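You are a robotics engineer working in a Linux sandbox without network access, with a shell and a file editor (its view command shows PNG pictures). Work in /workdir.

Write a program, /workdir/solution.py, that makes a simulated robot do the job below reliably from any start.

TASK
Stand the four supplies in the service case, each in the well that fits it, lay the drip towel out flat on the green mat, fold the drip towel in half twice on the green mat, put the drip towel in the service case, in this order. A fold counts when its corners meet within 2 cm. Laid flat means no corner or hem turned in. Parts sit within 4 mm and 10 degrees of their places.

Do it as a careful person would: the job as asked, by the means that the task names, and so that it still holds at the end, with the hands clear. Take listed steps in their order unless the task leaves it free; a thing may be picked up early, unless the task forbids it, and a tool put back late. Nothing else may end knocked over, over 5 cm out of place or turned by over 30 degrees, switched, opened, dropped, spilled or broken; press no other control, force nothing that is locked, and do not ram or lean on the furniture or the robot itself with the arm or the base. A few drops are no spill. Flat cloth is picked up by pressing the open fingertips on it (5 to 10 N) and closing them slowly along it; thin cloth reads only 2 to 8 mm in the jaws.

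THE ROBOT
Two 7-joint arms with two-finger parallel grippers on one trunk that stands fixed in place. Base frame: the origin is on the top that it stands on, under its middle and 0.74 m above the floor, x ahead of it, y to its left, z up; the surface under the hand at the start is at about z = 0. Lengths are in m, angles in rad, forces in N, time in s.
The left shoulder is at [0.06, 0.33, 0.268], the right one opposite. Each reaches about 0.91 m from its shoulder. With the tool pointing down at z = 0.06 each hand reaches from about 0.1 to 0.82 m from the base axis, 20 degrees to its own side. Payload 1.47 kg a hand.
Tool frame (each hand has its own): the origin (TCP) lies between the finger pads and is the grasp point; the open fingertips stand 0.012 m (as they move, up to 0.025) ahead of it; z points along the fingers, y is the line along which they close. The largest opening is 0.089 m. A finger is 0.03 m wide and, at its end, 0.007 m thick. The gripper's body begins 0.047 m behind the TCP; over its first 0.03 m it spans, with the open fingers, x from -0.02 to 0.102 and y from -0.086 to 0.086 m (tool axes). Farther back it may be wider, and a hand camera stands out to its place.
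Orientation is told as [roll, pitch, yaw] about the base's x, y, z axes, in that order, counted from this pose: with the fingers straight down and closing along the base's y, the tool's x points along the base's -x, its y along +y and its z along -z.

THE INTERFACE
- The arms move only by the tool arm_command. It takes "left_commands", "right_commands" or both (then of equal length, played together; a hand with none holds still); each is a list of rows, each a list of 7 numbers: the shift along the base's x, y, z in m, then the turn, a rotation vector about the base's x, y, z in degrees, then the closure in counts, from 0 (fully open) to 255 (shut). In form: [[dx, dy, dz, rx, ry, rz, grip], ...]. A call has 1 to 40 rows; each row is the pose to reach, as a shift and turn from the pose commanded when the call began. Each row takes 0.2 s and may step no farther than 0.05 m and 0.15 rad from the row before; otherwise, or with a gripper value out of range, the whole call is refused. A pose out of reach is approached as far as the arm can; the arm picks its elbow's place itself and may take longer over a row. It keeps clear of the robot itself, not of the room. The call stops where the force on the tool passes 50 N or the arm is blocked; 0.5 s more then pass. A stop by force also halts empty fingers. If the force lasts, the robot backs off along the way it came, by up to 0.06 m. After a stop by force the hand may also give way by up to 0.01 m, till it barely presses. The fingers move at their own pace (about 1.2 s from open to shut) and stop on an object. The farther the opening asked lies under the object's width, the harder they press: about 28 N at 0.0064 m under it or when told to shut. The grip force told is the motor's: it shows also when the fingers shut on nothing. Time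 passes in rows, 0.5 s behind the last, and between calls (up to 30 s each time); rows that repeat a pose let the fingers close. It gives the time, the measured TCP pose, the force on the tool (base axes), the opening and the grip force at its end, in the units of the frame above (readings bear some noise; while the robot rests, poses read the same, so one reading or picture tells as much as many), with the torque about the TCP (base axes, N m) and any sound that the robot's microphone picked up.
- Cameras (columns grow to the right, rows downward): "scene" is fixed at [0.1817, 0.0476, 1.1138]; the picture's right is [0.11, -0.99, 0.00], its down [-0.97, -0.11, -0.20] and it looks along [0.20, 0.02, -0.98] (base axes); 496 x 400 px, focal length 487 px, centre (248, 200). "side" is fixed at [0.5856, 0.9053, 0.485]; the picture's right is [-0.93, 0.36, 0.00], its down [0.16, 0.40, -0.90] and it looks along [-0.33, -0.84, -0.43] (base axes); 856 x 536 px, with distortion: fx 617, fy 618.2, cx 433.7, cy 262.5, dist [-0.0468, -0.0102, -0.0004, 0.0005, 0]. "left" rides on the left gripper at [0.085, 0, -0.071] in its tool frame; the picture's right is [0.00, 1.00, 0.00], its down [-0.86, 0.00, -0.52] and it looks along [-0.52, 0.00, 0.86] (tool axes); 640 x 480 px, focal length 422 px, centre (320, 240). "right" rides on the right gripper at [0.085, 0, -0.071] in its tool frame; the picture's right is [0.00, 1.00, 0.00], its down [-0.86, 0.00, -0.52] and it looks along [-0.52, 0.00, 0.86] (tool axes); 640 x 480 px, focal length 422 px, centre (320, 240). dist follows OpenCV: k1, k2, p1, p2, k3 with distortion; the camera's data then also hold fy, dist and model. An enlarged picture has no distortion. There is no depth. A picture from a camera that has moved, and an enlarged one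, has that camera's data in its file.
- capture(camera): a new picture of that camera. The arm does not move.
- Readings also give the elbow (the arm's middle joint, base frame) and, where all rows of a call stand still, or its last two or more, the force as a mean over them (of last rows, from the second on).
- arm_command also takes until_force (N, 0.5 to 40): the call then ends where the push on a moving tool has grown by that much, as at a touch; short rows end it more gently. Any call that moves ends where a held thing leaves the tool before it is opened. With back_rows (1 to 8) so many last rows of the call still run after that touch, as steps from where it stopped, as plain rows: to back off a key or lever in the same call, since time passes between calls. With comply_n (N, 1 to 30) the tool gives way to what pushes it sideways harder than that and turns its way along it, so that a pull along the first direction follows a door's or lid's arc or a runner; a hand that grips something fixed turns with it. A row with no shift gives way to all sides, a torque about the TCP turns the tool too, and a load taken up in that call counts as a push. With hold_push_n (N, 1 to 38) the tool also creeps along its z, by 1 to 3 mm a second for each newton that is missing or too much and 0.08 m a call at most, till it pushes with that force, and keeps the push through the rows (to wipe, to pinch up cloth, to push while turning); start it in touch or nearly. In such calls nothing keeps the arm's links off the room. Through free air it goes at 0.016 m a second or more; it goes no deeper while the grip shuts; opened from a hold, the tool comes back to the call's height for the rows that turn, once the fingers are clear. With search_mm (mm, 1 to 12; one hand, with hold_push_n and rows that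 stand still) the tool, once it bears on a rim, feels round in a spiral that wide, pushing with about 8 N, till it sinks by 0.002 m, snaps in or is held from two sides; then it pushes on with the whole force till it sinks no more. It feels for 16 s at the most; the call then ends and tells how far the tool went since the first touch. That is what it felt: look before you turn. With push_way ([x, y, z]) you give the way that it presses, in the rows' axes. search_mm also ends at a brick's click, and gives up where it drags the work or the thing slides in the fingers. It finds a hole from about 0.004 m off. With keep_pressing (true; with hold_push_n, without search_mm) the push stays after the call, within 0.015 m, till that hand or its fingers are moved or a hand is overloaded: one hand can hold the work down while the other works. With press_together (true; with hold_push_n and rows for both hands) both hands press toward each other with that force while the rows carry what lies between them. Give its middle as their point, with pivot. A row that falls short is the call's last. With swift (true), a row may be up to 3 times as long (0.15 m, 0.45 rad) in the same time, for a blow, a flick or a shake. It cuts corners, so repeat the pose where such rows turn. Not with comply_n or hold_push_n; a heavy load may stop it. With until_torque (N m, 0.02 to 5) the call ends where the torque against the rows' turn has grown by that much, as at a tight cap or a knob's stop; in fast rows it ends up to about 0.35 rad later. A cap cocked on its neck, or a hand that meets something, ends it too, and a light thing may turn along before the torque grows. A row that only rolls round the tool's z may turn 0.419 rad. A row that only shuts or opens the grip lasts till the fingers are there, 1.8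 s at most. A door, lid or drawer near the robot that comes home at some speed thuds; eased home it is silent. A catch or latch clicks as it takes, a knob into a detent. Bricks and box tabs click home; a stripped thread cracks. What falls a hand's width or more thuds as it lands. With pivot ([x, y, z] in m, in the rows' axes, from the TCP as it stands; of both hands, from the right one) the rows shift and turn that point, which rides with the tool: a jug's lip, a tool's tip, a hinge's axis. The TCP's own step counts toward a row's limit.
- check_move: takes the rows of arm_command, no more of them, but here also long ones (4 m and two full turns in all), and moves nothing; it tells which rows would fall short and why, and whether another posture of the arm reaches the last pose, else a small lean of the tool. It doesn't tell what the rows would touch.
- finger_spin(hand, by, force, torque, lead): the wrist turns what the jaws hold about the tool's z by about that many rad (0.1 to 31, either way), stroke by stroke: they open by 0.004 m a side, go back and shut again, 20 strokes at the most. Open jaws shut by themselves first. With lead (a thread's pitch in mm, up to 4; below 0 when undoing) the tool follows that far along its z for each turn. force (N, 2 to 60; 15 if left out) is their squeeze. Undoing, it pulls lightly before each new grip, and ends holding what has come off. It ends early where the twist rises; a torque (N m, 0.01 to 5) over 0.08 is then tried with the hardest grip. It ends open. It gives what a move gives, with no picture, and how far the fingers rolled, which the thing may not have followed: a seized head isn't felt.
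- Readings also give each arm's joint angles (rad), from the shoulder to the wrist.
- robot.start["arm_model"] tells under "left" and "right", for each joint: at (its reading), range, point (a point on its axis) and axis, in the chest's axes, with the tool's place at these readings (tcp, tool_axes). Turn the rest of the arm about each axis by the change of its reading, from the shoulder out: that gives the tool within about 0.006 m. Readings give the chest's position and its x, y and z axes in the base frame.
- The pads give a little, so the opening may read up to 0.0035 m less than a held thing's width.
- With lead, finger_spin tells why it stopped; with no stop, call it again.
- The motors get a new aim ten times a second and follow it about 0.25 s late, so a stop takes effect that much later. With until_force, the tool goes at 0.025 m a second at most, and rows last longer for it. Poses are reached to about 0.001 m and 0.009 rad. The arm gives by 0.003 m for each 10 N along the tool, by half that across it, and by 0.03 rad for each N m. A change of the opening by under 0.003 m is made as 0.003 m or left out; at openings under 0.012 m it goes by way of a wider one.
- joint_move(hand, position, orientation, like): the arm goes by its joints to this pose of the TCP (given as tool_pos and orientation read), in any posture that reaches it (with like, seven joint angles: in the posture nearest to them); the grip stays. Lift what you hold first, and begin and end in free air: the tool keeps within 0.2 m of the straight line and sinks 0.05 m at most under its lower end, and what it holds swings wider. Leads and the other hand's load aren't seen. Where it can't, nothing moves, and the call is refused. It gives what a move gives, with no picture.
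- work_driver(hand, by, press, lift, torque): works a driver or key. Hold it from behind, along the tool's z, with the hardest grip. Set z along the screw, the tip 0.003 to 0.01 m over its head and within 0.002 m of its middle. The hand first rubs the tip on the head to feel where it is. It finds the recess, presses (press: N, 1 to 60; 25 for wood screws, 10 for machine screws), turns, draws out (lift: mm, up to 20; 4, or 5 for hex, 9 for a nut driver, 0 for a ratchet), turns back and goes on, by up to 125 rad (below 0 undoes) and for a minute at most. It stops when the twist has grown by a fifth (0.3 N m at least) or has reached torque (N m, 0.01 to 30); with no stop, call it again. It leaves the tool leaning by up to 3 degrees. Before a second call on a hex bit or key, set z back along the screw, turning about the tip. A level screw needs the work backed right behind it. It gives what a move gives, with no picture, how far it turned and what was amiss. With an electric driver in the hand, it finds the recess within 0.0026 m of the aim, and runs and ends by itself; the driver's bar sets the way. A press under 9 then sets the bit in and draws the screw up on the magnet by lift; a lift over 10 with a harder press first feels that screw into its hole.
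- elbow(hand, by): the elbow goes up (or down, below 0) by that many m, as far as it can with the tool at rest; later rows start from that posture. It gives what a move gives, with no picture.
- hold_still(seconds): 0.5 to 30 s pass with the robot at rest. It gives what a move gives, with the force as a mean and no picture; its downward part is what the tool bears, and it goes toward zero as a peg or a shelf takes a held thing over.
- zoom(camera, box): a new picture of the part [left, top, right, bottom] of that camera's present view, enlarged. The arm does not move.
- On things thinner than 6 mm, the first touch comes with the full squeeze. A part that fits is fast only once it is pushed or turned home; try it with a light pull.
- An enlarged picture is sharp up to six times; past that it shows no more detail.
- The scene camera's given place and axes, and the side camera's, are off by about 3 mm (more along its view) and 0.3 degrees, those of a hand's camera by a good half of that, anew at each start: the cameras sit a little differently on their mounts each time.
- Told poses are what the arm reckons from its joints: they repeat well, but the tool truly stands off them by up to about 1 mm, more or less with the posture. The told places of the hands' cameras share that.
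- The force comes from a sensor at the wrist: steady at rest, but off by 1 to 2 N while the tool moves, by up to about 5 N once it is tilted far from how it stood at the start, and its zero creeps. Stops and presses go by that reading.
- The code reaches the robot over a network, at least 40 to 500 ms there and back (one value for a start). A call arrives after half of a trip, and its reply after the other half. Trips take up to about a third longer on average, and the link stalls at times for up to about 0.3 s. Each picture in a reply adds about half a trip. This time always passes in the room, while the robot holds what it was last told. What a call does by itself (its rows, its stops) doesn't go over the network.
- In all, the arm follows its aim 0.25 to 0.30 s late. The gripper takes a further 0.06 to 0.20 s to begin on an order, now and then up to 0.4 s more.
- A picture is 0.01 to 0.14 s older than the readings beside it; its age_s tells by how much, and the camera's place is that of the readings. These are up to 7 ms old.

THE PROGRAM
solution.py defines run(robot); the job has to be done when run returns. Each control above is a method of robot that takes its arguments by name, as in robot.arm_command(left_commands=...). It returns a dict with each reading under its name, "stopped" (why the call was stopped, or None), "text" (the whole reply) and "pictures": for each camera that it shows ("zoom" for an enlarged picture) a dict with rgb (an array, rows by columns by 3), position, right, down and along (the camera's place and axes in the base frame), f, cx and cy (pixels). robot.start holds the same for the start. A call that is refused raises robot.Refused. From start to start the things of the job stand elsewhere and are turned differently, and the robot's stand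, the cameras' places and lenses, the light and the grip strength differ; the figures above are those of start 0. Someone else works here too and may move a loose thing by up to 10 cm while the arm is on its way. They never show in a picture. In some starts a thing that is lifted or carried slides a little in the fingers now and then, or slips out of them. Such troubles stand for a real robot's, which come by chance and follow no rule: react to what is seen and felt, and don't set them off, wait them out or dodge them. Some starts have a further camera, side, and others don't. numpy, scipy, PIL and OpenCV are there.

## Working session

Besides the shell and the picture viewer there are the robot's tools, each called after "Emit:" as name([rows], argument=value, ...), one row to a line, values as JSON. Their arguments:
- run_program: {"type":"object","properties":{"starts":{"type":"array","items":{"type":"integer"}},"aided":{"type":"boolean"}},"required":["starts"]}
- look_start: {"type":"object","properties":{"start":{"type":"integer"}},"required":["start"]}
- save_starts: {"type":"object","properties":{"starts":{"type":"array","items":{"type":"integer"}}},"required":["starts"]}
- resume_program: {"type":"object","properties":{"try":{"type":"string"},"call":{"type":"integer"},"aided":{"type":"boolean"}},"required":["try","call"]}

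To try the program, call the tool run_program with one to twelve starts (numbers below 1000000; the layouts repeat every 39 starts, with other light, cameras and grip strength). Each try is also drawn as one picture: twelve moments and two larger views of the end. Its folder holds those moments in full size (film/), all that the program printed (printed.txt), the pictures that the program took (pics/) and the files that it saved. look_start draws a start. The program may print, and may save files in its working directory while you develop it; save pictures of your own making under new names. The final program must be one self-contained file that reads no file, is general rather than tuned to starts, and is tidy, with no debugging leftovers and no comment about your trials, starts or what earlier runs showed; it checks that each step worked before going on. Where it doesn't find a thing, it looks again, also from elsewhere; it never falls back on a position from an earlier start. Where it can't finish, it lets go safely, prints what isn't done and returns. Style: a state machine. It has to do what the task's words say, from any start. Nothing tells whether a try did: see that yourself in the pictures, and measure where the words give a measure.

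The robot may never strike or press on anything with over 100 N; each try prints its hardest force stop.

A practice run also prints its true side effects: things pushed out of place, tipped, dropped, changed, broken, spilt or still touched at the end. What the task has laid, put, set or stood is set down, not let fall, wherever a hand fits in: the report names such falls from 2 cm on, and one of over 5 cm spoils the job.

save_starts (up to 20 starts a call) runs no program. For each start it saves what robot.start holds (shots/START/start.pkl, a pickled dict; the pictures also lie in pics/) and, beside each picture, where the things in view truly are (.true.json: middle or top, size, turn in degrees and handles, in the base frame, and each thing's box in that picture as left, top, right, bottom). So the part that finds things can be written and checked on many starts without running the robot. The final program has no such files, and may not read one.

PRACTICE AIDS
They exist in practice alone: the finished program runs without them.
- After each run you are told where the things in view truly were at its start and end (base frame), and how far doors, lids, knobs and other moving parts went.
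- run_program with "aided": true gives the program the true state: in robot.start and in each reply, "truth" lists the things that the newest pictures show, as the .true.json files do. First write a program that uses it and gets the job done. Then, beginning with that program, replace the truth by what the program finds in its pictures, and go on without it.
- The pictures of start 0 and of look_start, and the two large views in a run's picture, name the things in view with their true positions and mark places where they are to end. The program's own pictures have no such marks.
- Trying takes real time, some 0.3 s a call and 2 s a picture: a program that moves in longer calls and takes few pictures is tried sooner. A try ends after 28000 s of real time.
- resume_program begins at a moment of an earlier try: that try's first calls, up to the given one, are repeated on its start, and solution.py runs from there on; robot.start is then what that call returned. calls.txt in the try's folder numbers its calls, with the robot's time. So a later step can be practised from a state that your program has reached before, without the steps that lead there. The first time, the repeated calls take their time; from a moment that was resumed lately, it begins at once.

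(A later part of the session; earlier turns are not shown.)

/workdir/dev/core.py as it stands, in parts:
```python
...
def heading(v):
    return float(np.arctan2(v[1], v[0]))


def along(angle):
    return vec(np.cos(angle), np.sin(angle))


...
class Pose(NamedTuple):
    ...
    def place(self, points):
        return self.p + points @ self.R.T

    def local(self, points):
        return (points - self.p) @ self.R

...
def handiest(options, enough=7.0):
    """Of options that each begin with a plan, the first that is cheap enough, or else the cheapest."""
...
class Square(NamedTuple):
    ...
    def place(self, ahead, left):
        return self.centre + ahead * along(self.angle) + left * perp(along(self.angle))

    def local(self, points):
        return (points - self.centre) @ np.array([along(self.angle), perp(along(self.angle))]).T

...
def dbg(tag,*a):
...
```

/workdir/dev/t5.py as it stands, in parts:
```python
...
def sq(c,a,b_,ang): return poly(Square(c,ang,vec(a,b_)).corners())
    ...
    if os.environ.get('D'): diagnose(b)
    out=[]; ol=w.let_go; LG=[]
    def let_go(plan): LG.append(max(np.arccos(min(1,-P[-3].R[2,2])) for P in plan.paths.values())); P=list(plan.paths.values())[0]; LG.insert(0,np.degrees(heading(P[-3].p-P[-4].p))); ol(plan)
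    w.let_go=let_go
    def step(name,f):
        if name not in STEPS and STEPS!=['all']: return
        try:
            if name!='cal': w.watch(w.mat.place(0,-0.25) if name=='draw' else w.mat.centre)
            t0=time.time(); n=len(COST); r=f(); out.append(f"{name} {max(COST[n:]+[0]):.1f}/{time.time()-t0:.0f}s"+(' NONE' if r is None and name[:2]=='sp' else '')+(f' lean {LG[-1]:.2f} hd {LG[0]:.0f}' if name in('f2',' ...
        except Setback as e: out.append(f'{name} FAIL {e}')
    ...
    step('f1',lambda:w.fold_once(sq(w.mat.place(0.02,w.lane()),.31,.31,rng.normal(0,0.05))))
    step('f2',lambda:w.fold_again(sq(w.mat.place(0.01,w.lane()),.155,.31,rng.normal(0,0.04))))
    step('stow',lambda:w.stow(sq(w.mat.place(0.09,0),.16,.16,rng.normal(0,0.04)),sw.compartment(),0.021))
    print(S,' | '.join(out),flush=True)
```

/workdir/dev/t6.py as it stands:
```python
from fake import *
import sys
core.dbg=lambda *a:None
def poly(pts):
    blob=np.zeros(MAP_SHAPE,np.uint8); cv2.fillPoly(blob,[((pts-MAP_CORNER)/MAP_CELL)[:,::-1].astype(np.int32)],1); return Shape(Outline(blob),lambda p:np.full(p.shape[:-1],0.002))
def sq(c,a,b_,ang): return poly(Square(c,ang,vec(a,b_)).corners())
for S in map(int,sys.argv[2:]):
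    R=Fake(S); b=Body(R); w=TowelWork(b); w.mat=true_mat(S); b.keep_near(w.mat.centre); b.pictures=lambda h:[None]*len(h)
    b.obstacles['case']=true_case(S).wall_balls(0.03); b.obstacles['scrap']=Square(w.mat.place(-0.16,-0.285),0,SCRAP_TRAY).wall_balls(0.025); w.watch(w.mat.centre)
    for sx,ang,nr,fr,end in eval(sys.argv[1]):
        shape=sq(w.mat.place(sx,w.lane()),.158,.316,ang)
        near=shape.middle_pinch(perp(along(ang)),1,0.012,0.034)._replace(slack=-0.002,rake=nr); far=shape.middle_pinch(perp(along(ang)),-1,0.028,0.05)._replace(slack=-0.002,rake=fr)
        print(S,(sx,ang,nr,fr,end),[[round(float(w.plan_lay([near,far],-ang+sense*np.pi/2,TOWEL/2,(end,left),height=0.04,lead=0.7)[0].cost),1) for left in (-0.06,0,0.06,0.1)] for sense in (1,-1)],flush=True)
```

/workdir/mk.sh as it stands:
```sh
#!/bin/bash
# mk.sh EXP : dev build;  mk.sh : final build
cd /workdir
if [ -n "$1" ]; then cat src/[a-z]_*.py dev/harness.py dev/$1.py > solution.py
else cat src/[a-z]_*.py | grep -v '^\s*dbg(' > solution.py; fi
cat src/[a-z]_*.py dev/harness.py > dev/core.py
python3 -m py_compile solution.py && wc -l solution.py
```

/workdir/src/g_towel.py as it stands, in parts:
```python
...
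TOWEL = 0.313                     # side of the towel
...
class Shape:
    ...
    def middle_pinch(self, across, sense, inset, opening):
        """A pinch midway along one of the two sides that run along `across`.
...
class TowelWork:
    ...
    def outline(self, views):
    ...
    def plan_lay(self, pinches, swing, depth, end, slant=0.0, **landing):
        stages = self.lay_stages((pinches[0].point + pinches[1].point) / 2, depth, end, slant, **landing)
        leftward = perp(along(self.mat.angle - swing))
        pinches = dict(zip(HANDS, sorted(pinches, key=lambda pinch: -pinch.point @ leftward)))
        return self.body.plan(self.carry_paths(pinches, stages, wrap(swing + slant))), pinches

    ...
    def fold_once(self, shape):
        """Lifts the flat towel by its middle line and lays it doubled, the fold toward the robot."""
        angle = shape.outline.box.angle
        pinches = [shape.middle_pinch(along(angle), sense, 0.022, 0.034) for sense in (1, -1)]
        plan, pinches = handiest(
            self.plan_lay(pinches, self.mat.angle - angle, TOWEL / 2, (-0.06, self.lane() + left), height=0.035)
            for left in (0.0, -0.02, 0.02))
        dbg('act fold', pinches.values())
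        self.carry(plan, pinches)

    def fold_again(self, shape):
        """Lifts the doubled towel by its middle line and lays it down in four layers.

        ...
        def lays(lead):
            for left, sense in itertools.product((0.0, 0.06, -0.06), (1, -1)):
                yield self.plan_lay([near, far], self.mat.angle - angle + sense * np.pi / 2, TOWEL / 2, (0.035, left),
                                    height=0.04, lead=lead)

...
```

```bash
cd /workdir/dev; (timeout 500 python3 t6.py "[(-0.02,-0.08,0,.17,.035),(-0.02,-0.14,0,.17,.035),(0.01,-0.2,0,.17,.035)]" 32 26 > /tmp/a.txt 2>&1 &); timeout 500 python3 t6.py "[(0.01,0,0,.17,.035),(0.01,-0.08,0,.17,.035),(0.04,0,0,.17,.035)]" 17 13 20 38 | cut -c1-120; sleep 5; cat /tmp/a.txt
```

```text
17 (0.01, 0, 0, 0.17, 0.035) [[1000.0, 1000.0, 9.1, 10.7], [1000.0, 1000.0, 9.3, 8.4]]
17 (0.01, -0.08, 0, 0.17, 0.035) [[1000.0, 1000.0, 6.7, 10.6], [1000.0, 1000.0, 9.3, 8.4]]
17 (0.04, 0, 0, 0.17, 0.035) [[1000.0, 1000.0, 8.7, 9.5], [1000.0, 1000.0, 9.3, 7.6]]
13 (0.01, 0, 0, 0.17, 0.035) [[1000.0, 1000.0, 10.0, 1000.0], [1000.0, 1000.0, 9.6, 1000.0]]
13 (0.01, -0.08, 0, 0.17, 0.035) [[1000.0, 1000.0, 7.5, 1000.0], [1000.0, 1000.0, 9.6, 1000.0]]
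13 (0.04, 0, 0, 0.17, 0.035) [[1000.0, 1000.0, 7.6, 1000.0], [1000.0, 1000.0, 9.7, 1000.0]]
20 (0.01, 0, 0, 0.17, 0.035) [[1000.0, 9.7, 1000.0, 6.1], [15.5, 1000.0, 1000.0, 1000.0]]
20 (0.01, -0.08, 0, 0.17, 0.035) [[13.3, 1000.0, 1000.0, 1000.0], [15.4, 1000.0, 1000.0, 1000.0]]
20 (0.04, 0, 0, 0.17, 0.035) [[1000.0, 1000.0, 1000.0, 6.1], [1000.0, 1000.0, 1000.0, 1000.0]]
38 (0.01, 0, 0, 0.17, 0.035) [[1000.0, 1000.0, 1000.0, 6.2], [1000.0, 1000.0, 1000.0, 1000.0]]
38 (0.01, -0.08, 0, 0.17, 0.035) [[1000.0, 1000.0, 1000.0, 6.3], [1000.0, 1000.0, 1000.0, 1000.0]]
38 (0.04, 0, 0, 0.17, 0.035) [[1000.0, 1000.0, 1000.0, 6.0], [15.8, 1000.0, 1000.0, 1000.0]]
32 (-0.02, -0.08, 0, 0.17, 0.035) [[1000.0, 1000.0, 1000.0, 1000.0], [5.4, 5.3, 1000.0, 1000.0]]
32 (-0.02, -0.14, 0, 0.17, 0.035) [[1000.0, 1000.0, 1000.0, 1000.0], [5.0, 5.5, 1000.0, 1000.0]]
32 (0.01, -0.2, 0, 0.17, 0.035) [[1000.0, 1000.0, 1000.0, 1000.0], [5.6, 4.9, 1000.0, 1000.0]]
26 (-0.02, -0.08, 0, 0.17, 0.035) [[1000.0, 12.6, 1000.0, 1000.0], [5.0, 5.2, 1000.0, 1000.0]]
26 (-0.02, -0.14, 0, 0.17, 0.035) [[11.0, 1000.0, 1000.0, 1000.0], [5.0, 4.9, 1000.0, 9.3]]
26 (0.01, -0.2, 0, 0.17, 0.035) [[1000.0, 1000.0, 1000.0, 1000.0], [7.4, 5.0, 1000.0, 1000.0]]
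```

```bash
cd /workdir; python3 - <<'EOF'
p='src/g_towel.py'; s=open(p).read()
old=s[s.index('        """Lifts the flat towel by its middle line'):s.index("        dbg('act fold',")]
s=s.replace(old,'''        """Lifts the flat towel by its middle line and lays it doubled, the fold toward the robot.

        Far to the right it is laid nearer and a little turned, so that both hands reach it for the next fold.
        """
        angle, lane = shape.outline.box.angle, self.lane()
        remote = max(0.0, -0.12 - self.mat.place(0.0, lane)[1])
        pinches = [shape.middle_pinch(along(angle), sense, 0.022, 0.034) for sense in (1, -1)]
        plan, pinches = handiest(
            self.plan_lay(pinches, self.mat.angle - angle, TOWEL / 2, (-0.06 - 0.35 * remote, lane + 0.13 * remote + left),
                          -1.6 * remote, height=0.035) for left in (0.0, -0.02, 0.02))
''')
s=s.replace("itertools.product((0.0, 0.06, -0.06), (1, -1))","itertools.product((0.0, 0.06, -0.06, 0.03, 0.09), (1, -1))")
open(p,'w').write(s)
s=open('dev/t5.py').read()
s=s.replace("w.fold_again(sq(w.mat.place(0.01,w.lane()),.155,.31,rng.normal(0,0.04)))","w.fold_again(sq(w.mat.place(0.01-0.35*rem,w.lane()),.155,.31,rng.normal(-1.6*rem,0.04)))").replace("    out=[]; ol","    rem=max(0,-0.12-w.mat.place(0,w.lane())[1]); out=[]; ol")
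s=s.replace("LG.insert(0,np.degrees(heading(P[-3].p-P[-4].p)));","LG.insert(0,np.degrees(heading(P[-3].p-P[-4].p))); w.landed=w.mat.local(np.mean([P[-3].p[:2] for P in plan.paths.values()],0))[1];").replace("hd {LG[0]:.0f}'","hd {LG[0]:.0f} y{w.landed:.2f}'").replace("w.mat.place(0.09,0),.16","w.mat.place(0.09,w.landed),.16")
open('dev/t5.py','w').write(s)
EOF
./mk.sh exp22; cd dev; (timeout 560 python3 t5.py f1,f2,stow 26 1 32 32 0 4 5 7 9 10 16 18 > /tmp/a.txt 2>&1 &) ; timeout 550 python3 t5.py f1,f2,stow 13 17 20 38 24 25 29 31 33 36 37 3; sleep 20; cat /tmp/a.txt
```

```text
2139 solution.py
13 f1 0.7/2s | f2 7.7/10s lean 0.75 hd 180 y0.06 | stow 1.6/2s lean 0.42 hd 136 y0.38
17 f1 0.7/2s | f2 6.9/12s lean 0.75 hd 180 y0.06 | stow 1.3/1s lean 0.23 hd 132 y0.34
20 f1 2.2/1s | f2 9.8/12s lean 0.74 hd 180 y0.03 | stow 1.8/2s lean 0.00 hd 90 y0.39
38 f1 2.2/1s | f2 6.2/12s lean 0.74 hd 180 y0.09 | stow 0.8/2s lean 0.00 hd 90 y0.44
24 f1 1.2/2s | f2 6.9/11s lean 0.75 hd 180 y-0.00 | stow 2.0/3s lean 0.45 hd 138 y0.33
25 f1 1.3/1s | f2 5.3/3s lean 0.74 hd 180 y0.00 | stow 4.1/3s lean 0.45 hd 169 y0.29
29 f1 1.4/2s | f2 6.5/12s lean 0.75 hd 180 y0.00 | stow 1.9/3s lean 0.10 hd 104 y0.40
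31 f1 1.1/2s | f2 7.3/17s lean 0.75 hd 180 y0.09 | stow 1.5/2s lean 0.39 hd 76 y0.42
33 f1 1.2/2s | f2 5.8/14s lean 0.75 hd 180 y-0.06 | stow 4.4/2s lean 0.45 hd 166 y0.28
36 f1 1.4/1s | f2 6.5/9s lean 0.75 hd 180 y-0.06 | stow 2.8/2s lean 0.26 hd 86 y0.40
37 f1 1.3/1s | f2 5.8/11s lean 0.75 hd 180 y-0.00 | stow 1.6/2s lean 0.43 hd 141 y0.32
3 f1 1.4/1s | f2 5.4/7s lean 0.75 hd 180 y0.03 | stow 3.2/1s lean 0.00 hd 90 y0.39
26 f1 1.0/2s | f2 5.0/3s lean 0.75 hd 180 y-0.00 | stow 1.9/2s lean 0.44 hd 99 y0.40
1 f1 0.7/2s | f2 5.0/3s lean 0.75 hd 180 y0.00 | stow 1.7/1s lean 0.38 hd 115 y0.38
32 f1 0.8/1s | f2 5.0/2s lean 0.74 hd 180 y-0.00 | stow 3.6/2s lean 0.35 hd 68 y0.38
32 f1 0.8/1s | f2 5.2/2s lean 0.75 hd 180 y-0.00 | stow 3.6/2s lean 0.35 hd 68 y0.38
0 f1 1.4/1s | f2 6.7/11s lean 0.75 hd 180 y0.00 | stow 0.8/2s lean 0.00 hd 105 y0.41
4 f1 1.3/1s | f2 5.2/3s lean 0.75 hd 180 y0.00 | stow 7.0/2s lean 0.05 hd 29 y0.33
5 f1 1.2/1s | f2 5.5/13s lean 0.75 hd 180 y-0.06 | stow 1.9/2s lean 0.10 hd 91 y0.39
7 f1 1.2/2s | f2 6.7/11s lean 0.75 hd 180 y-0.06 | stow 0.7/2s lean 0.00 hd 90 y0.39
9 f1 1.2/1s | f2 5.6/9s lean 0.75 hd 180 y0.03 | stow 0.8/3s lean 0.00 hd 91 y0.45
10 f1 1.8/1s | f2 7.8/9s lean 0.75 hd 180 y0.00 | stow 3.2/2s lean 0.36 hd 121 y0.33
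16 f1 1.1/2s | f2 7.2/17s lean 0.75 hd 180 y0.09 | stow 1.1/3s lean 0.00 hd 90 y0.39
18 f1 0.9/2s | f2 7.3/16s lean 0.75 hd 180 y0.09 | stow 1.4/2s lean 0.23 hd 116 y0.36
```

```bash
cd /workdir
python3 -c "
import random
random.seed(1)
print([l+39*random.randint(100,25000) for l in (32,20,38,13,10,33,4,25,1,16,37,27)])"
```

```text
[175610, 731309, 84551, 329875, 154567, 637059, 578296, 607411, 836590, 489037, 272218, 123852]
```

Emit:
run_program(starts=[175610,731309,84551,329875,154567,637059,578296,607411,836590,489037,272218,123852], aided=true)

```text
start 175610: the program ran to its end; ended at 918 s after 309 calls; force stops 0; side effects: none; picture: runs/038_start175610/film.png
truly, at the start (base frame, m): service case middle [0.26, 0.128, 0.015], turned 69.0 degrees; inhibitor bottle middle [0.545, 0.197, 0.04], turned 96.0 degrees; dye dropper middle [0.539, 0.249, 0.036], turned 96.0 degrees; test strip tub middle [0.556, 0.085, 0.032], turned 96.0 degrees; power bridge middle [0.55, 0.142, 0.024], turned 146.0 degrees; drip towel middle [0.444, -0.469, 0.02], its own corners [[0.514, -0.493, 0.001], [0.482, -0.382, 0.001], [0.429, -0.389, 0.001], [0.37, -0.58, 0.002]], 26% lying open; green mat top [0.37, -0.185, 0.0], turned -90.0 degrees; service case top [0.237, 0.137, 0.004], turned 69.0 degrees; brown supply tray middle [0.547, 0.169, 0.005], turned 96.0 degrees; fan nut middle [0.404, 0.32, 0.012], turned -90.0 degrees; fan nut middle [0.362, 0.32, 0.012], turned -90.0 degrees; fan nut middle [0.446, 0.32, 0.012], turned -90.0 degrees; fan hub middle [0.298, 0.32, 0.014], turned 90.0 degrees; fan nut middle [0.488, 0.32, 0.012], turned -90.0 degrees
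truly, at the end (base frame, m): service case middle [0.262, 0.127, 0.015], turned 69.0 degrees; inhibitor bottle middle [0.33, 0.024, 0.04], turned 74.0 degrees; dye dropper middle [0.345, 0.064, 0.036], turned 76.0 degrees; test strip tub middle [0.361, 0.102, 0.032], turned 69.0 degrees; power bridge middle [0.379, 0.15, 0.024], turned 69.0 degrees; drip towel middle [0.295, -0.196, 0.004], its own corners [[0.206, -0.329, 0.004], [0.167, -0.108, 0.005], [0.466, -0.089, 0.001], [0.428, -0.366, 0.001]], 83% lying open; green mat top [0.37, -0.185, 0.0], turned -90.0 degrees; service case top [0.239, 0.136, 0.004], turned 69.0 degrees
Not done: lay the towel flat; fold it once; fold it again; put it in the case. Last setback: the right arm cannot go there.

start 731309: the program ran to its end; ended at 491 s after 228 calls; force stops 0; side effects: none; picture: runs/038_start731309/film.png
truly, at the start (base frame, m): service case middle [0.305, 0.39, 0.015], turned 90.0 degrees; inhibitor bottle middle [0.515, 0.445, 0.04], turned 94.0 degrees; dye dropper middle [0.511, 0.496, 0.036], turned 94.0 degrees; test strip tub middle [0.523, 0.332, 0.032], turned 94.0 degrees; power bridge middle [0.519, 0.389, 0.024], turned 144.0 degrees; drip towel middle [0.386, -0.212, 0.02], its own corners [[0.445, -0.252, 0.001], [0.422, -0.15, 0.001], [0.391, -0.121, 0.001], [0.248, -0.287, 0.001]], 28% lying open; green mat top [0.32, 0.065, 0.0], turned -90.0 degrees; service case top [0.281, 0.39, 0.004], turned 90.0 degrees; fan nut middle [0.438, 0.57, 0.012], turned -90.0 degrees; fan nut middle [0.396, 0.57, 0.012], turned -90.0 degrees; fan nut middle [0.354, 0.57, 0.012], turned -90.0 degrees; brown supply tray middle [0.517, 0.417, 0.005], turned 94.0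 degrees; fan nut middle [0.312, 0.57, 0.012], turned -90.0 degrees; fan hub middle [0.248, 0.57, 0.014], turned 90.0 degrees; finger guard middle [0.46, 0.695, 0.008], turned 95.0 degrees; radiator fan middle [0.295, 0.685, 0.013], turned 94.0 degrees
truly, at the end (base frame, m): service case middle [0.305, 0.391, 0.015], turned 90.0 degrees; inhibitor bottle middle [0.407, 0.318, 0.04], turned 94.0 degrees; dye dropper middle [0.406, 0.362, 0.036], turned 95.0 degrees; test strip tub middle [0.406, 0.401, 0.032], turned 91.0 degrees; power bridge middle [0.406, 0.456, 0.024], turned 90.0 degrees; drip towel middle [0.282, 0.394, 0.008], its own corners [[0.354, 0.315, 0.007], [0.352, 0.319, 0.01], [0.362, 0.327, 0.005], [0.356, 0.318, 0.005]], 27% lying open; green mat top [0.32, 0.065, 0.0], turned -90.0 degrees; service case top [0.281, 0.39, 0.004], turned 90.0 degrees; fan nut middle [0.312, 0.57, 0.012], turned -90.0 degrees; fan nut middle [0.354, 0.57, 0.012], turned -90.0 degrees; fan hub middle [0.248, 0.57, 0.014], turned 90.0 degrees; fan nut middle [0.396, 0.57, 0.012], turned -90.0 degrees; fan nut middle [0.438, 0.57, 0.012], turned -90.0 degrees; brown supply tray middle [0.517, 0.417, 0.005], turned 94.0 degrees; drain valve middle [0.26, -0.64, 0.024], turned -90.0 degrees; radiator fan middle [0.295, 0.685, 0.013], turned 94.0 degrees
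Done: the supplies stand in their wells and the folded towel lies in the case.

start 84551: the program ran to its end; ended at 706 s after 274 calls; force stops 1, the hardest at 50 N; side effects: none; picture: runs/038_start84551/film.png
truly, at the start (base frame, m): service case middle [0.326, 0.441, 0.015], turned -90.0 degrees; inhibitor bottle middle [0.504, 0.401, 0.04], turned 90.0 degrees; dye dropper middle [0.504, 0.453, 0.036], turned 90.0 degrees; test strip tub middle [0.505, 0.288, 0.032], turned 90.0 degrees; power bridge middle [0.504, 0.345, 0.024], turned 140.0 degrees; drip towel middle [0.362, -0.238, 0.019], its own corners [[0.434, -0.278, 0.001], [0.391, -0.165, 0.001], [0.361, -0.156, 0.001], [0.215, -0.31, 0.001]], 30% lying open; green mat top [0.32, 0.065, 0.0], turned -90.0 degrees; service case top [0.351, 0.441, 0.004], turned -90.0 degrees; brown supply tray middle [0.504, 0.373, 0.005], turned 90.0 degrees; fan nut middle [0.396, 0.57, 0.012], turned -90.0 degrees; fan nut middle [0.354, 0.57, 0.012], turned -90.0 degrees; fan nut middle [0.438, 0.57, 0.012], turned -90.0 degrees; fan nut middle [0.312, 0.57, 0.012], turned -90.0 degrees; fan hub middle [0.248, 0.57, 0.014], turned 90.0 degrees
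truly, at the end (base frame, m): service case middle [0.326, 0.441, 0.015], turned -90.0 degrees; inhibitor bottle middle [0.225, 0.513, 0.04], turned 121.0 degrees; dye dropper middle [0.225, 0.471, 0.036], turned 91.0 degrees; test strip tub middle [0.226, 0.429, 0.032], turned 90.0 degrees; power bridge middle [0.226, 0.376, 0.024], turned -90.0 degrees; drip towel middle [0.354, 0.445, 0.008], its own corners [[0.433, 0.377, 0.005], [0.429, 0.373, 0.01], [0.427, 0.37, 0.008], [0.431, 0.37, 0.006]], 25% lying open; green mat top [0.32, 0.065, 0.0], turned -90.0 degrees; service case top [0.351, 0.441, 0.004], turned -90.0 degrees; fan nut middle [0.354, 0.57, 0.012], turned -90.0 degrees; fan nut middle [0.396, 0.57, 0.012], turned -90.0 degrees; fan nut middle [0.312, 0.57, 0.012], turned -90.0 degrees; fan nut middle [0.438, 0.57, 0.012], turned -90.0 degrees; fan hub middle [0.248, 0.57, 0.014], turned 90.0 degrees; brown supply tray middle [0.504, 0.373, 0.005], turned 90.0 degrees; radiator fan middle [0.295, 0.685, 0.013], turned 94.0 degrees; drain valve middle [0.26, -0.64, 0.024], turned -90.0 degrees
Done: the supplies stand in their wells and the folded towel lies in the case.

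start 329875: the program ran to its end; ended at 859 s after 345 calls; force stops 0; side effects: none; picture: runs/038_start329875/film.png
truly, at the start (base frame, m): service case middle [0.306, 0.233, 0.015], turned -42.0 degrees; inhibitor bottle middle [0.517, 0.286, 0.04], turned 92.0 degrees; dye dropper middle [0.515, 0.338, 0.036], turned 92.0 degrees; test strip tub middle [0.522, 0.173, 0.032], turned 92.0 degrees; power bridge middle [0.52, 0.23, 0.024], turned 142.0 degrees; drip towel middle [0.485, -0.406, 0.02], its own corners [[0.554, -0.45, 0.001], [0.522, -0.35, 0.001], [0.476, -0.312, 0.001], [0.343, -0.461, 0.001]], 24% lying open; green mat top [0.37, -0.085, 0.0], turned -90.0 degrees; service case top [0.322, 0.251, 0.004], turned -42.0 degrees; brown supply tray middle [0.518, 0.258, 0.005], turned 92.0 degrees; fan nut middle [0.362, 0.42, 0.012], turned -90.0 degrees; fan nut middle [0.404, 0.42, 0.012], turned -90.0 degrees; fan hub middle [0.298, 0.42, 0.014], turned 90.0 degrees; fan nut middle [0.446, 0.42, 0.012], turned -90.0 degrees; fan nut middle [0.488, 0.42, 0.012], turned -90.0 degrees
truly, at the end (base frame, m): service case middle [0.304, 0.235, 0.015], turned -42.0 degrees; inhibitor bottle middle [0.183, 0.209, 0.04], turned 81.0 degrees; dye dropper middle [0.214, 0.18, 0.036], turned 51.0 degrees; test strip tub middle [0.245, 0.152, 0.032], turned 48.0 degrees; power bridge middle [0.285, 0.117, 0.024], turned 138.0 degrees; drip towel middle [0.306, -0.117, 0.002], its own corners [[0.486, 0.008, 0.002], [0.427, -0.298, 0.001], [0.179, -0.25, 0.009], [0.238, 0.054, 0.004]], 90% lying open; green mat top [0.37, -0.085, 0.0], turned -90.0 degrees; service case top [0.321, 0.253, 0.004], turned -42.0 degrees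; brown supply tray middle [0.518, 0.258, 0.005], turned 92.0 degrees
Not done: lay the towel flat; fold it once; fold it again; put it in the case. Last setback: no attempt was good enough.

start 154567: the program ran to its end; ended at 1006 s after 393 calls; force stops 0; side effects: none; picture: runs/038_start154567/film.png
truly, at the start (base frame, m): service case middle [0.318, 0.259, 0.015], turned -147.0 degrees; inhibitor bottle middle [0.539, 0.3, 0.04], turned 101.0 degrees; dye dropper middle [0.53, 0.351, 0.036], turned 101.0 degrees; test strip tub middle [0.561, 0.189, 0.032], turned 101.0 degrees; power bridge middle [0.55, 0.245, 0.024], turned 151.0 degrees; drip towel middle [0.429, -0.354, 0.019], its own corners [[0.495, -0.382, 0.001], [0.456, -0.285, 0.001], [0.413, -0.263, 0.001], [0.318, -0.468, 0.002]], 30% lying open; green mat top [0.37, -0.035, 0.0], turned -90.0 degrees; service case top [0.331, 0.238, 0.004], turned -147.0 degrees; brown supply tray middle [0.545, 0.272, 0.005], turned 101.0 degrees; fan nut middle [0.404, 0.47, 0.012], turned -90.0 degrees; fan nut middle [0.362, 0.47, 0.012], turned -90.0 degrees; fan nut middle [0.446, 0.47, 0.012], turned -90.0 degrees; fan nut middle [0.488, 0.47, 0.012], turned -90.0 degrees; fan hub middle [0.298, 0.47, 0.014], turned 90.0 degrees
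truly, at the end (base frame, m): service case middle [0.318, 0.259, 0.015], turned -147.0 degrees; inhibitor bottle middle [0.324, 0.383, 0.04], turned 104.0 degrees; dye dropper middle [0.29, 0.36, 0.036], turned 103.0 degrees; test strip tub middle [0.254, 0.336, 0.032], turned 123.0 degrees; power bridge middle [0.209, 0.307, 0.024], turned 33.0 degrees; drip towel middle [0.454, -0.002, 0.004], its own corners [[0.533, 0.071, 0.002], [0.52, 0.075, 0.001], [0.509, 0.088, 0.004], [0.533, 0.074, 0.004]], 28% lying open; green mat top [0.37, -0.035, 0.0], turned -90.0 degrees; service case top [0.331, 0.238, 0.004], turned -147.0 degrees; brown supply tray middle [0.545, 0.272, 0.005], turned 101.0 degrees
Not done: lay the towel flat; fold it once; fold it again; put it in the case. Last setback: the fingers did not catch all layers cleanly.

start 637059: the program ran to its end; ended at 619 s after 269 calls; force stops 0; side effects: none; picture: runs/038_start637059/film.png
truly, at the start (base frame, m): service case middle [0.285, 0.353, 0.015], turned 167.0 degrees; inhibitor bottle middle [0.518, 0.399, 0.04], turned 87.0 degrees; dye dropper middle [0.521, 0.451, 0.036], turned 87.0 degrees; test strip tub middle [0.512, 0.286, 0.032], turned 87.0 degrees; power bridge middle [0.515, 0.343, 0.024], turned 137.0 degrees; drip towel middle [0.405, -0.246, 0.021], its own corners [[0.475, -0.265, 0.001], [0.436, -0.166, 0.001], [0.379, -0.161, 0.003], [0.292, -0.346, 0.001]], 26% lying open; green mat top [0.37, 0.065, 0.0], turned -90.0 degrees; service case top [0.28, 0.329, 0.004], turned 167.0 degrees; radiator fan middle [0.345, 0.685, 0.013], turned 94.0 degrees; fan hub middle [0.298, 0.57, 0.014], turned 90.0 degrees; fan nut middle [0.362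, 0.57, 0.012], turned -90.0 degrees; fan nut middle [0.404, 0.57, 0.012], turned -90.0 degrees; fan nut middle [0.446, 0.57, 0.012], turned -90.0 degrees; leaflet middle [0.101, 0.935, 0.133], turned 90.0 degrees; fan nut middle [0.488, 0.57, 0.012], turned -90.0 degrees; finger guard middle [0.51, 0.695, 0.008], turned 95.0 degrees
truly, at the end (base frame, m): service case middle [0.285, 0.35, 0.015], turned 167.0 degrees; inhibitor bottle middle [0.379, 0.432, 0.04], turned 73.0 degrees; dye dropper middle [0.337, 0.442, 0.036], turned 104.0 degrees; test strip tub middle [0.297, 0.451, 0.032], turned 76.0 degrees; power bridge middle [0.245, 0.462, 0.024], turned 167.0 degrees; drip towel middle [0.272, 0.316, 0.008], its own corners [[0.319, 0.22, 0.016], [0.311, 0.224, 0.005], [0.318, 0.22, 0.006], [0.319, 0.22, 0.008]], 26% lying open; green mat top [0.37, 0.065, 0.0], turned -90.0 degrees; service case top [0.28, 0.326, 0.004], turned 167.0 degrees; fan hub middle [0.298, 0.57, 0.014], turned 90.0 degrees; fan nut middle [0.362, 0.57, 0.012], turned -90.0 degrees; drain valve middle [0.31, -0.64, 0.024], turned -90.0 degrees; brown supply tray middle [0.516, 0.371, 0.005], turned 87.0 degrees; fan nut middle [0.404, 0.57, 0.012], turned -90.0 degrees; heat sensor middle [0.31, -0.68, 0.02], turned -90.0 degrees; fan nut middle [0.446, 0.57, 0.012], turned -90.0 degrees; orange bent tube middle [0.184, -0.674, 0.051], turned 90.0 degrees
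Done: the supplies stand in their wells and the folded towel lies in the case.

start 578296: the program ran to its end; ended at 886 s after 317 calls; force stops 0; side effects: none; picture: runs/038_start578296/film.png
truly, at the start (base frame, m): service case middle [0.332, 0.338, 0.015], turned -152.0 degrees; inhibitor bottle middle [0.541, 0.366, 0.04], turned 95.0 degrees; dye dropper middle [0.536, 0.418, 0.036], turned 95.0 degrees; test strip tub middle [0.55, 0.253, 0.032], turned 95.0 degrees; power bridge middle [0.546, 0.31, 0.024], turned 145.0 degrees; drip towel middle [0.405, -0.298, 0.02], its own corners [[0.458, -0.345, 0.001], [0.438, -0.245, 0.001], [0.395, -0.196, 0.001], [0.272, -0.372, 0.001]], 27% lying open; green mat top [0.37, 0.015, 0.0], turned -90.0 degrees; service case top [0.343, 0.316, 0.004], turned -152.0 degrees; brown supply tray middle [0.543, 0.338, 0.005], turned 95.0 degrees; fan nut middle [0.404, 0.52, 0.012], turned -90.0 degrees; fan nut middle [0.362, 0.52, 0.012], turned -90.0 degrees; fan nut middle [0.446, 0.52, 0.012], turned -90.0 degrees; fan hub middle [0.298, 0.52, 0.014], turned 90.0 degrees; fan nut middle [0.488, 0.52, 0.012], turned -90.0 degrees
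truly, at the end (base frame, m): service case middle [0.331, 0.339, 0.015], turned -152.0 degrees; inhibitor bottle middle [0.35, 0.462, 0.04], turned 122.0 degrees; dye dropper middle [0.311, 0.442, 0.036], turned 57.0 degrees; test strip tub middle [0.274, 0.423, 0.032], turned 117.0 degrees; power bridge middle [0.227, 0.397, 0.024], turned -152.0 degrees; drip towel middle [0.378, -0.002, 0.002], its own corners [[0.537, 0.154, 0.006], [0.532, -0.161, 0.008], [0.218, -0.142, 0.001], [0.242, 0.135, 0.024]], 97% lying open; green mat top [0.37, 0.015, 0.0], turned -90.0 degrees; service case top [0.342, 0.317, 0.004], turned -152.0 degrees; brown supply tray middle [0.543, 0.338, 0.005], turned 95.0 degrees
Not done: lay the towel flat; fold it once; fold it again; put it in the case. Last setback: no attempt was good enough.

start 607411: the program ran to its end; ended at 461 s after 191 calls; force stops 0; side effects: none; picture: runs/038_start607411/film.png
truly, at the start (base frame, m): service case middle [0.286, 0.319, 0.015], turned 169.0 degrees; inhibitor bottle middle [0.535, 0.356, 0.04], turned 87.0 degrees; dye dropper middle [0.537, 0.408, 0.036], turned 87.0 degrees; test strip tub middle [0.529, 0.243, 0.032], turned 87.0 degrees; power bridge middle [0.532, 0.3, 0.024], turned 137.0 degrees; drip towel middle [0.395, -0.3, 0.019], its own corners [[0.466, -0.309, 0.001], [0.393, -0.231, 0.001], [0.311, -0.224, 0.001], [0.313, -0.426, 0.001]], 28% lying open; green mat top [0.37, 0.015, 0.0], turned -90.0 degrees; service case top [0.282, 0.295, 0.004], turned 169.0 degrees; brown supply tray middle [0.533, 0.328, 0.005], turned 87.0 degrees; fan nut middle [0.404, 0.52, 0.012], turned -90.0 degrees; fan nut middle [0.362, 0.52, 0.012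], turned -90.0 degrees; fan nut middle [0.446, 0.52, 0.012], turned -90.0 degrees; fan hub middle [0.298, 0.52, 0.014], turned 90.0 degrees; fan nut middle [0.488, 0.52, 0.012], turned -90.0 degrees
truly, at the end (base frame, m): service case middle [0.286, 0.319, 0.015], turned 169.0 degrees; inhibitor bottle middle [0.378, 0.404, 0.04], turned 76.0 degrees; dye dropper middle [0.335, 0.412, 0.036], turned 106.0 degrees; test strip tub middle [0.294, 0.421, 0.032], turned 79.0 degrees; power bridge middle [0.242, 0.429, 0.024], turned 169.0 degrees; drip towel middle [0.273, 0.294, 0.008], its own corners [[0.334, 0.205, 0.007], [0.325, 0.21, 0.005], [0.275, 0.215, 0.014], [0.338, 0.206, 0.009]], 26% lying open; green mat top [0.37, 0.015, 0.0], turned -90.0 degrees; service case top [0.282, 0.295, 0.004], turned 169.0 degrees; fan hub middle [0.298, 0.52, 0.014], turned 90.0 degrees; fan nut middle [0.362, 0.52, 0.012], turned -90.0 degrees; fan nut middle [0.404, 0.52, 0.012], turned -90.0 degrees; fan nut middle [0.446, 0.52, 0.012], turned -90.0 degrees; brown supply tray middle [0.533, 0.328, 0.005], turned 87.0 degrees; drain valve middle [0.31, -0.69, 0.024], turned -90.0 degrees; fan nut middle [0.488, 0.52, 0.012], turned -90.0 degrees; orange bent tube middle [0.184, -0.724, 0.051], turned 90.0 degrees
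Done: the supplies stand in their wells and the folded towel lies in the case.

start 836590: the program ran to its end; ended at 886 s after 316 calls; force stops 0; side effects: none; picture: runs/038_start836590/film.png
truly, at the start (base frame, m): service case middle [0.297, 0.148, 0.015], turned 117.0 degrees; inhibitor bottle middle [0.552, 0.167, 0.04], turned 99.0 degrees; dye dropper middle [0.545, 0.218, 0.036], turned 99.0 degrees; test strip tub middle [0.569, 0.055, 0.032], turned 99.0 degrees; power bridge middle [0.561, 0.112, 0.024], turned 149.0 degrees; drip towel middle [0.468, -0.461, 0.019], its own corners [[0.523, -0.518, 0.003], [0.503, -0.407, 0.001], [0.443, -0.357, 0.003], [0.333, -0.539, 0.001]], 28% lying open; green mat top [0.37, -0.185, 0.0], turned -90.0 degrees; service case top [0.275, 0.137, 0.004], turned 117.0 degrees; brown supply tray middle [0.557, 0.139, 0.005], turned 99.0 degrees; fan nut middle [0.488, 0.32, 0.012], turned -90.0 degrees; fan nut middle [0.446, 0.32, 0.012], turned -90.0 degrees; fan nut middle [0.404, 0.32, 0.012], turned -90.0 degrees; fan nut middle [0.362, 0.32, 0.012], turned -90.0 degrees
truly, at the end (base frame, m): service case middle [0.297, 0.148, 0.015], turned 117.0 degrees; inhibitor bottle middle [0.42, 0.128, 0.04], turned 95.0 degrees; dye dropper middle [0.401, 0.166, 0.036], turned 95.0 degrees; test strip tub middle [0.382, 0.203, 0.032], turned 117.0 degrees; power bridge middle [0.358, 0.249, 0.024], turned 117.0 degrees; drip towel middle [0.292, -0.188, 0.003], its own corners [[0.434, -0.358, 0.004], [0.217, -0.307, 0.002], [0.151, -0.017, 0.014], [0.459, -0.048, 0.009]], 93% lying open; green mat top [0.37, -0.185, 0.0], turned -90.0 degrees; service case top [0.275,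 0.137, 0.004], turned 117.0 degrees
Not done: lay the towel flat; fold it once; fold it again; put it in the case. Last setback: no attempt was good enough.

start 489037: the program ran to its end; ended at 778 s after 293 calls; force stops 1, the hardest at 50 N; side effects: none; picture: runs/038_start489037/film.png
truly, at the start (base frame, m): service case middle [0.355, 0.24, 0.015], turned 90.0 degrees; inhibitor bottle middle [0.527, 0.298, 0.04], turned 90.0 degrees; dye dropper middle [0.527, 0.35, 0.036], turned 90.0 degrees; test strip tub middle [0.528, 0.185, 0.032], turned 90.0 degrees; power bridge middle [0.528, 0.242, 0.024], turned 140.0 degrees; drip towel middle [0.427, -0.384, 0.018], its own corners [[0.483, -0.433, 0.003], [0.479, -0.313, 0.001], [0.444, -0.293, 0.001], [0.278, -0.435, 0.001]], 27% lying open; green mat top [0.37, -0.085, 0.0], turned -90.0 degrees; service case top [0.331, 0.24, 0.004], turned 90.0 degrees; brown supply tray middle [0.528, 0.27, 0.005], turned 90.0 degrees; fan nut middle [0.404, 0.42, 0.012], turned -90.0 degrees; fan nut middle [0.446, 0.42, 0.012], turned -90.0 degrees; fan nut middle [0.362, 0.42, 0.012], turned -90.0 degrees; fan nut middle [0.488, 0.42, 0.012], turned -90.0 degrees; fan hub middle [0.298, 0.42, 0.014], turned 90.0 degrees; radiator fan middle [0.345, 0.535, 0.013], turned 94.0 degrees; finger guard middle [0.51, 0.545, 0.008], turned 95.0 degrees
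truly, at the end (base frame, m): service case middle [0.357, 0.24, 0.015], turned 90.0 degrees; inhibitor bottle middle [0.458, 0.167, 0.04], turned 90.0 degrees; dye dropper middle [0.457, 0.209, 0.036], turned 89.0 degrees; test strip tub middle [0.459, 0.25, 0.032], turned 90.0 degrees; power bridge middle [0.459, 0.304, 0.024], turned 90.0 degrees; drip towel middle [0.239, -0.099, 0.006], its own corners [[0.286, -0.149, 0.002], [0.284, -0.233, 0.001], [0.401, 0.009, 0.001], [0.093, 0.043, 0.001]], 65% lying open; green mat top [0.37, -0.085, 0.0], turned -90.0 degrees; service case top [0.333, 0.24, 0.004], turned 90.0 degrees
Not done: lay the towel flat; fold it once; fold it again; put it in the case. Last setback: the left hand did not arrive.

start 272218: the program ran to its end; ended at 883 s after 375 calls; force stops 1, the hardest at 50 N; side effects: none; picture: runs/038_start272218/film.png
truly, at the start (base frame, m): service case middle [0.335, 0.317, 0.015], turned 143.0 degrees; inhibitor bottle middle [0.558, 0.351, 0.04], turned 92.0 degrees; dye dropper middle [0.556, 0.403, 0.036], turned 92.0 degrees; test strip tub middle [0.563, 0.238, 0.032], turned 92.0 degrees; power bridge middle [0.561, 0.295, 0.024], turned 142.0 degrees; drip towel middle [0.426, -0.253, 0.018], its own corners [[0.478, -0.301, 0.001], [0.451, -0.193, 0.001], [0.413, -0.159, 0.001], [0.304, -0.334, 0.002]], 28% lying open; green mat top [0.37, 0.015, 0.0], turned -90.0 degrees; service case top [0.32, 0.297, 0.004], turned 143.0 degrees; brown supply tray middle [0.56, 0.323, 0.005], turned 92.0 degrees; fan nut middle [0.362, 0.52, 0.012], turned -90.0 degrees; fan nut middle [0.404, 0.52, 0.012], turned -90.0 degrees; fan nut middle [0.446, 0.52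, 0.012], turned -90.0 degrees; fan hub middle [0.298, 0.52, 0.014], turned 90.0 degrees; fan nut middle [0.488, 0.52, 0.012], turned -90.0 degrees
truly, at the end (base frame, m): service case middle [0.335, 0.317, 0.015], turned 143.0 degrees; inhibitor bottle middle [0.454, 0.353, 0.04], turned 84.0 degrees; dye dropper middle [0.42, 0.379, 0.036], turned 85.0 degrees; test strip tub middle [0.387, 0.404, 0.032], turned 50.0 degrees; power bridge middle [0.345, 0.435, 0.024], turned 143.0 degrees; drip towel middle [0.31, 0.292, 0.008], its own corners [[0.305, 0.188, 0.021], [0.311, 0.186, 0.009], [0.306, 0.185, 0.006], [0.303, 0.192, 0.005]], 26% lying open; green mat top [0.37, 0.015, 0.0], turned -90.0 degrees; service case top [0.32, 0.297, 0.004], turned 143.0 degrees; fan nut middle [0.362, 0.52, 0.012], turned -90.0 degrees; fan nut middle [0.404, 0.52, 0.012], turned -90.0 degrees; fan hub middle [0.298, 0.52, 0.014], turned 90.0 degrees; fan nut middle [0.446, 0.52, 0.012], turned -90.0 degrees; brown supply tray middle [0.559, 0.323, 0.005], turned 92.0 degrees; fan nut middle [0.488, 0.52, 0.012], turned -90.0 degrees; radiator fan middle [0.345, 0.635, 0.013], turned 94.0 degrees; orange bent tube middle [0.184, -0.724, 0.051], turned 90.0 degrees
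Done: the supplies stand in their wells and the folded towel lies in the case.

start 123852: the program ran to its end; ended at 562 s after 244 calls; force stops 0; side effects: none; picture: runs/038_start123852/film.png
truly, at the start (base frame, m): service case middle [0.302, 0.322, 0.015], turned -155.0 degrees; inhibitor bottle middle [0.574, 0.401, 0.04], turned 89.0 degrees; dye dropper middle [0.575, 0.453, 0.036], turned 89.0 degrees; test strip tub middle [0.572, 0.288, 0.032], turned 89.0 degrees; power bridge middle [0.573, 0.345, 0.024], turned 139.0 degrees; drip towel middle [0.402, -0.304, 0.019], its own corners [[0.472, -0.329, 0.001], [0.425, -0.236, 0.001], [0.375, -0.215, 0.002], [0.297, -0.418, 0.002]], 30% lying open; green mat top [0.37, 0.015, 0.0], turned -90.0 degrees; service case top [0.313, 0.3, 0.004], turned -155.0 degrees; fan nut middle [0.362, 0.52, 0.012], turned -90.0 degrees; fan nut middle [0.404, 0.52, 0.012], turned -90.0 degrees; fan hub middle [0.298, 0.52, 0.014], turned 90.0 degrees; brown supply tray middle [0.573, 0.373, 0.005], turned 89.0 degrees; fan nut middle [0.446, 0.52, 0.012], turned -90.0 degrees; fan nut middle [0.488, 0.52, 0.012], turned -90.0 degrees
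truly, at the end (base frame, m): service case middle [0.303, 0.322, 0.015], turned -154.0 degrees; inhibitor bottle middle [0.326, 0.444, 0.04], turned 84.0 degrees; dye dropper middle [0.287, 0.426, 0.036], turned 54.0 degrees; test strip tub middle [0.25, 0.408, 0.032], turned 25.0 degrees; power bridge middle [0.202, 0.385, 0.024], turned 25.0 degrees; drip towel middle [0.312, 0.308, 0.011], its own corners [[0.213, 0.337, 0.01], [0.212, 0.336, 0.008], [0.212, 0.337, 0.007], [0.218, 0.337, 0.005]], 24% lying open; green mat top [0.37, 0.015, 0.0], turned -90.0 degrees; service case top [0.314, 0.3, 0.004], turned -154.0 degrees; fan nut middle [0.362, 0.52, 0.012], turned -90.0 degrees; fan hub middle [0.298, 0.52, 0.014], turned 90.0 degrees; fan nut middle [0.404, 0.52, 0.012], turned -90.0 degrees; fan nut middle [0.446, 0.52, 0.012], turned -90.0 degrees; fan nut middle [0.488, 0.52, 0.012], turned -90.0 degrees; brown supply tray middle [0.573, 0.373, 0.005], turned 89.0 degrees; radiator fan middle [0.345, 0.635, 0.013], turned 94.0 degrees; orange bent tube middle [0.184, -0.724, 0.051], turned 90.0 degrees
Done: the supplies stand in their wells and the folded towel lies in the case.
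```

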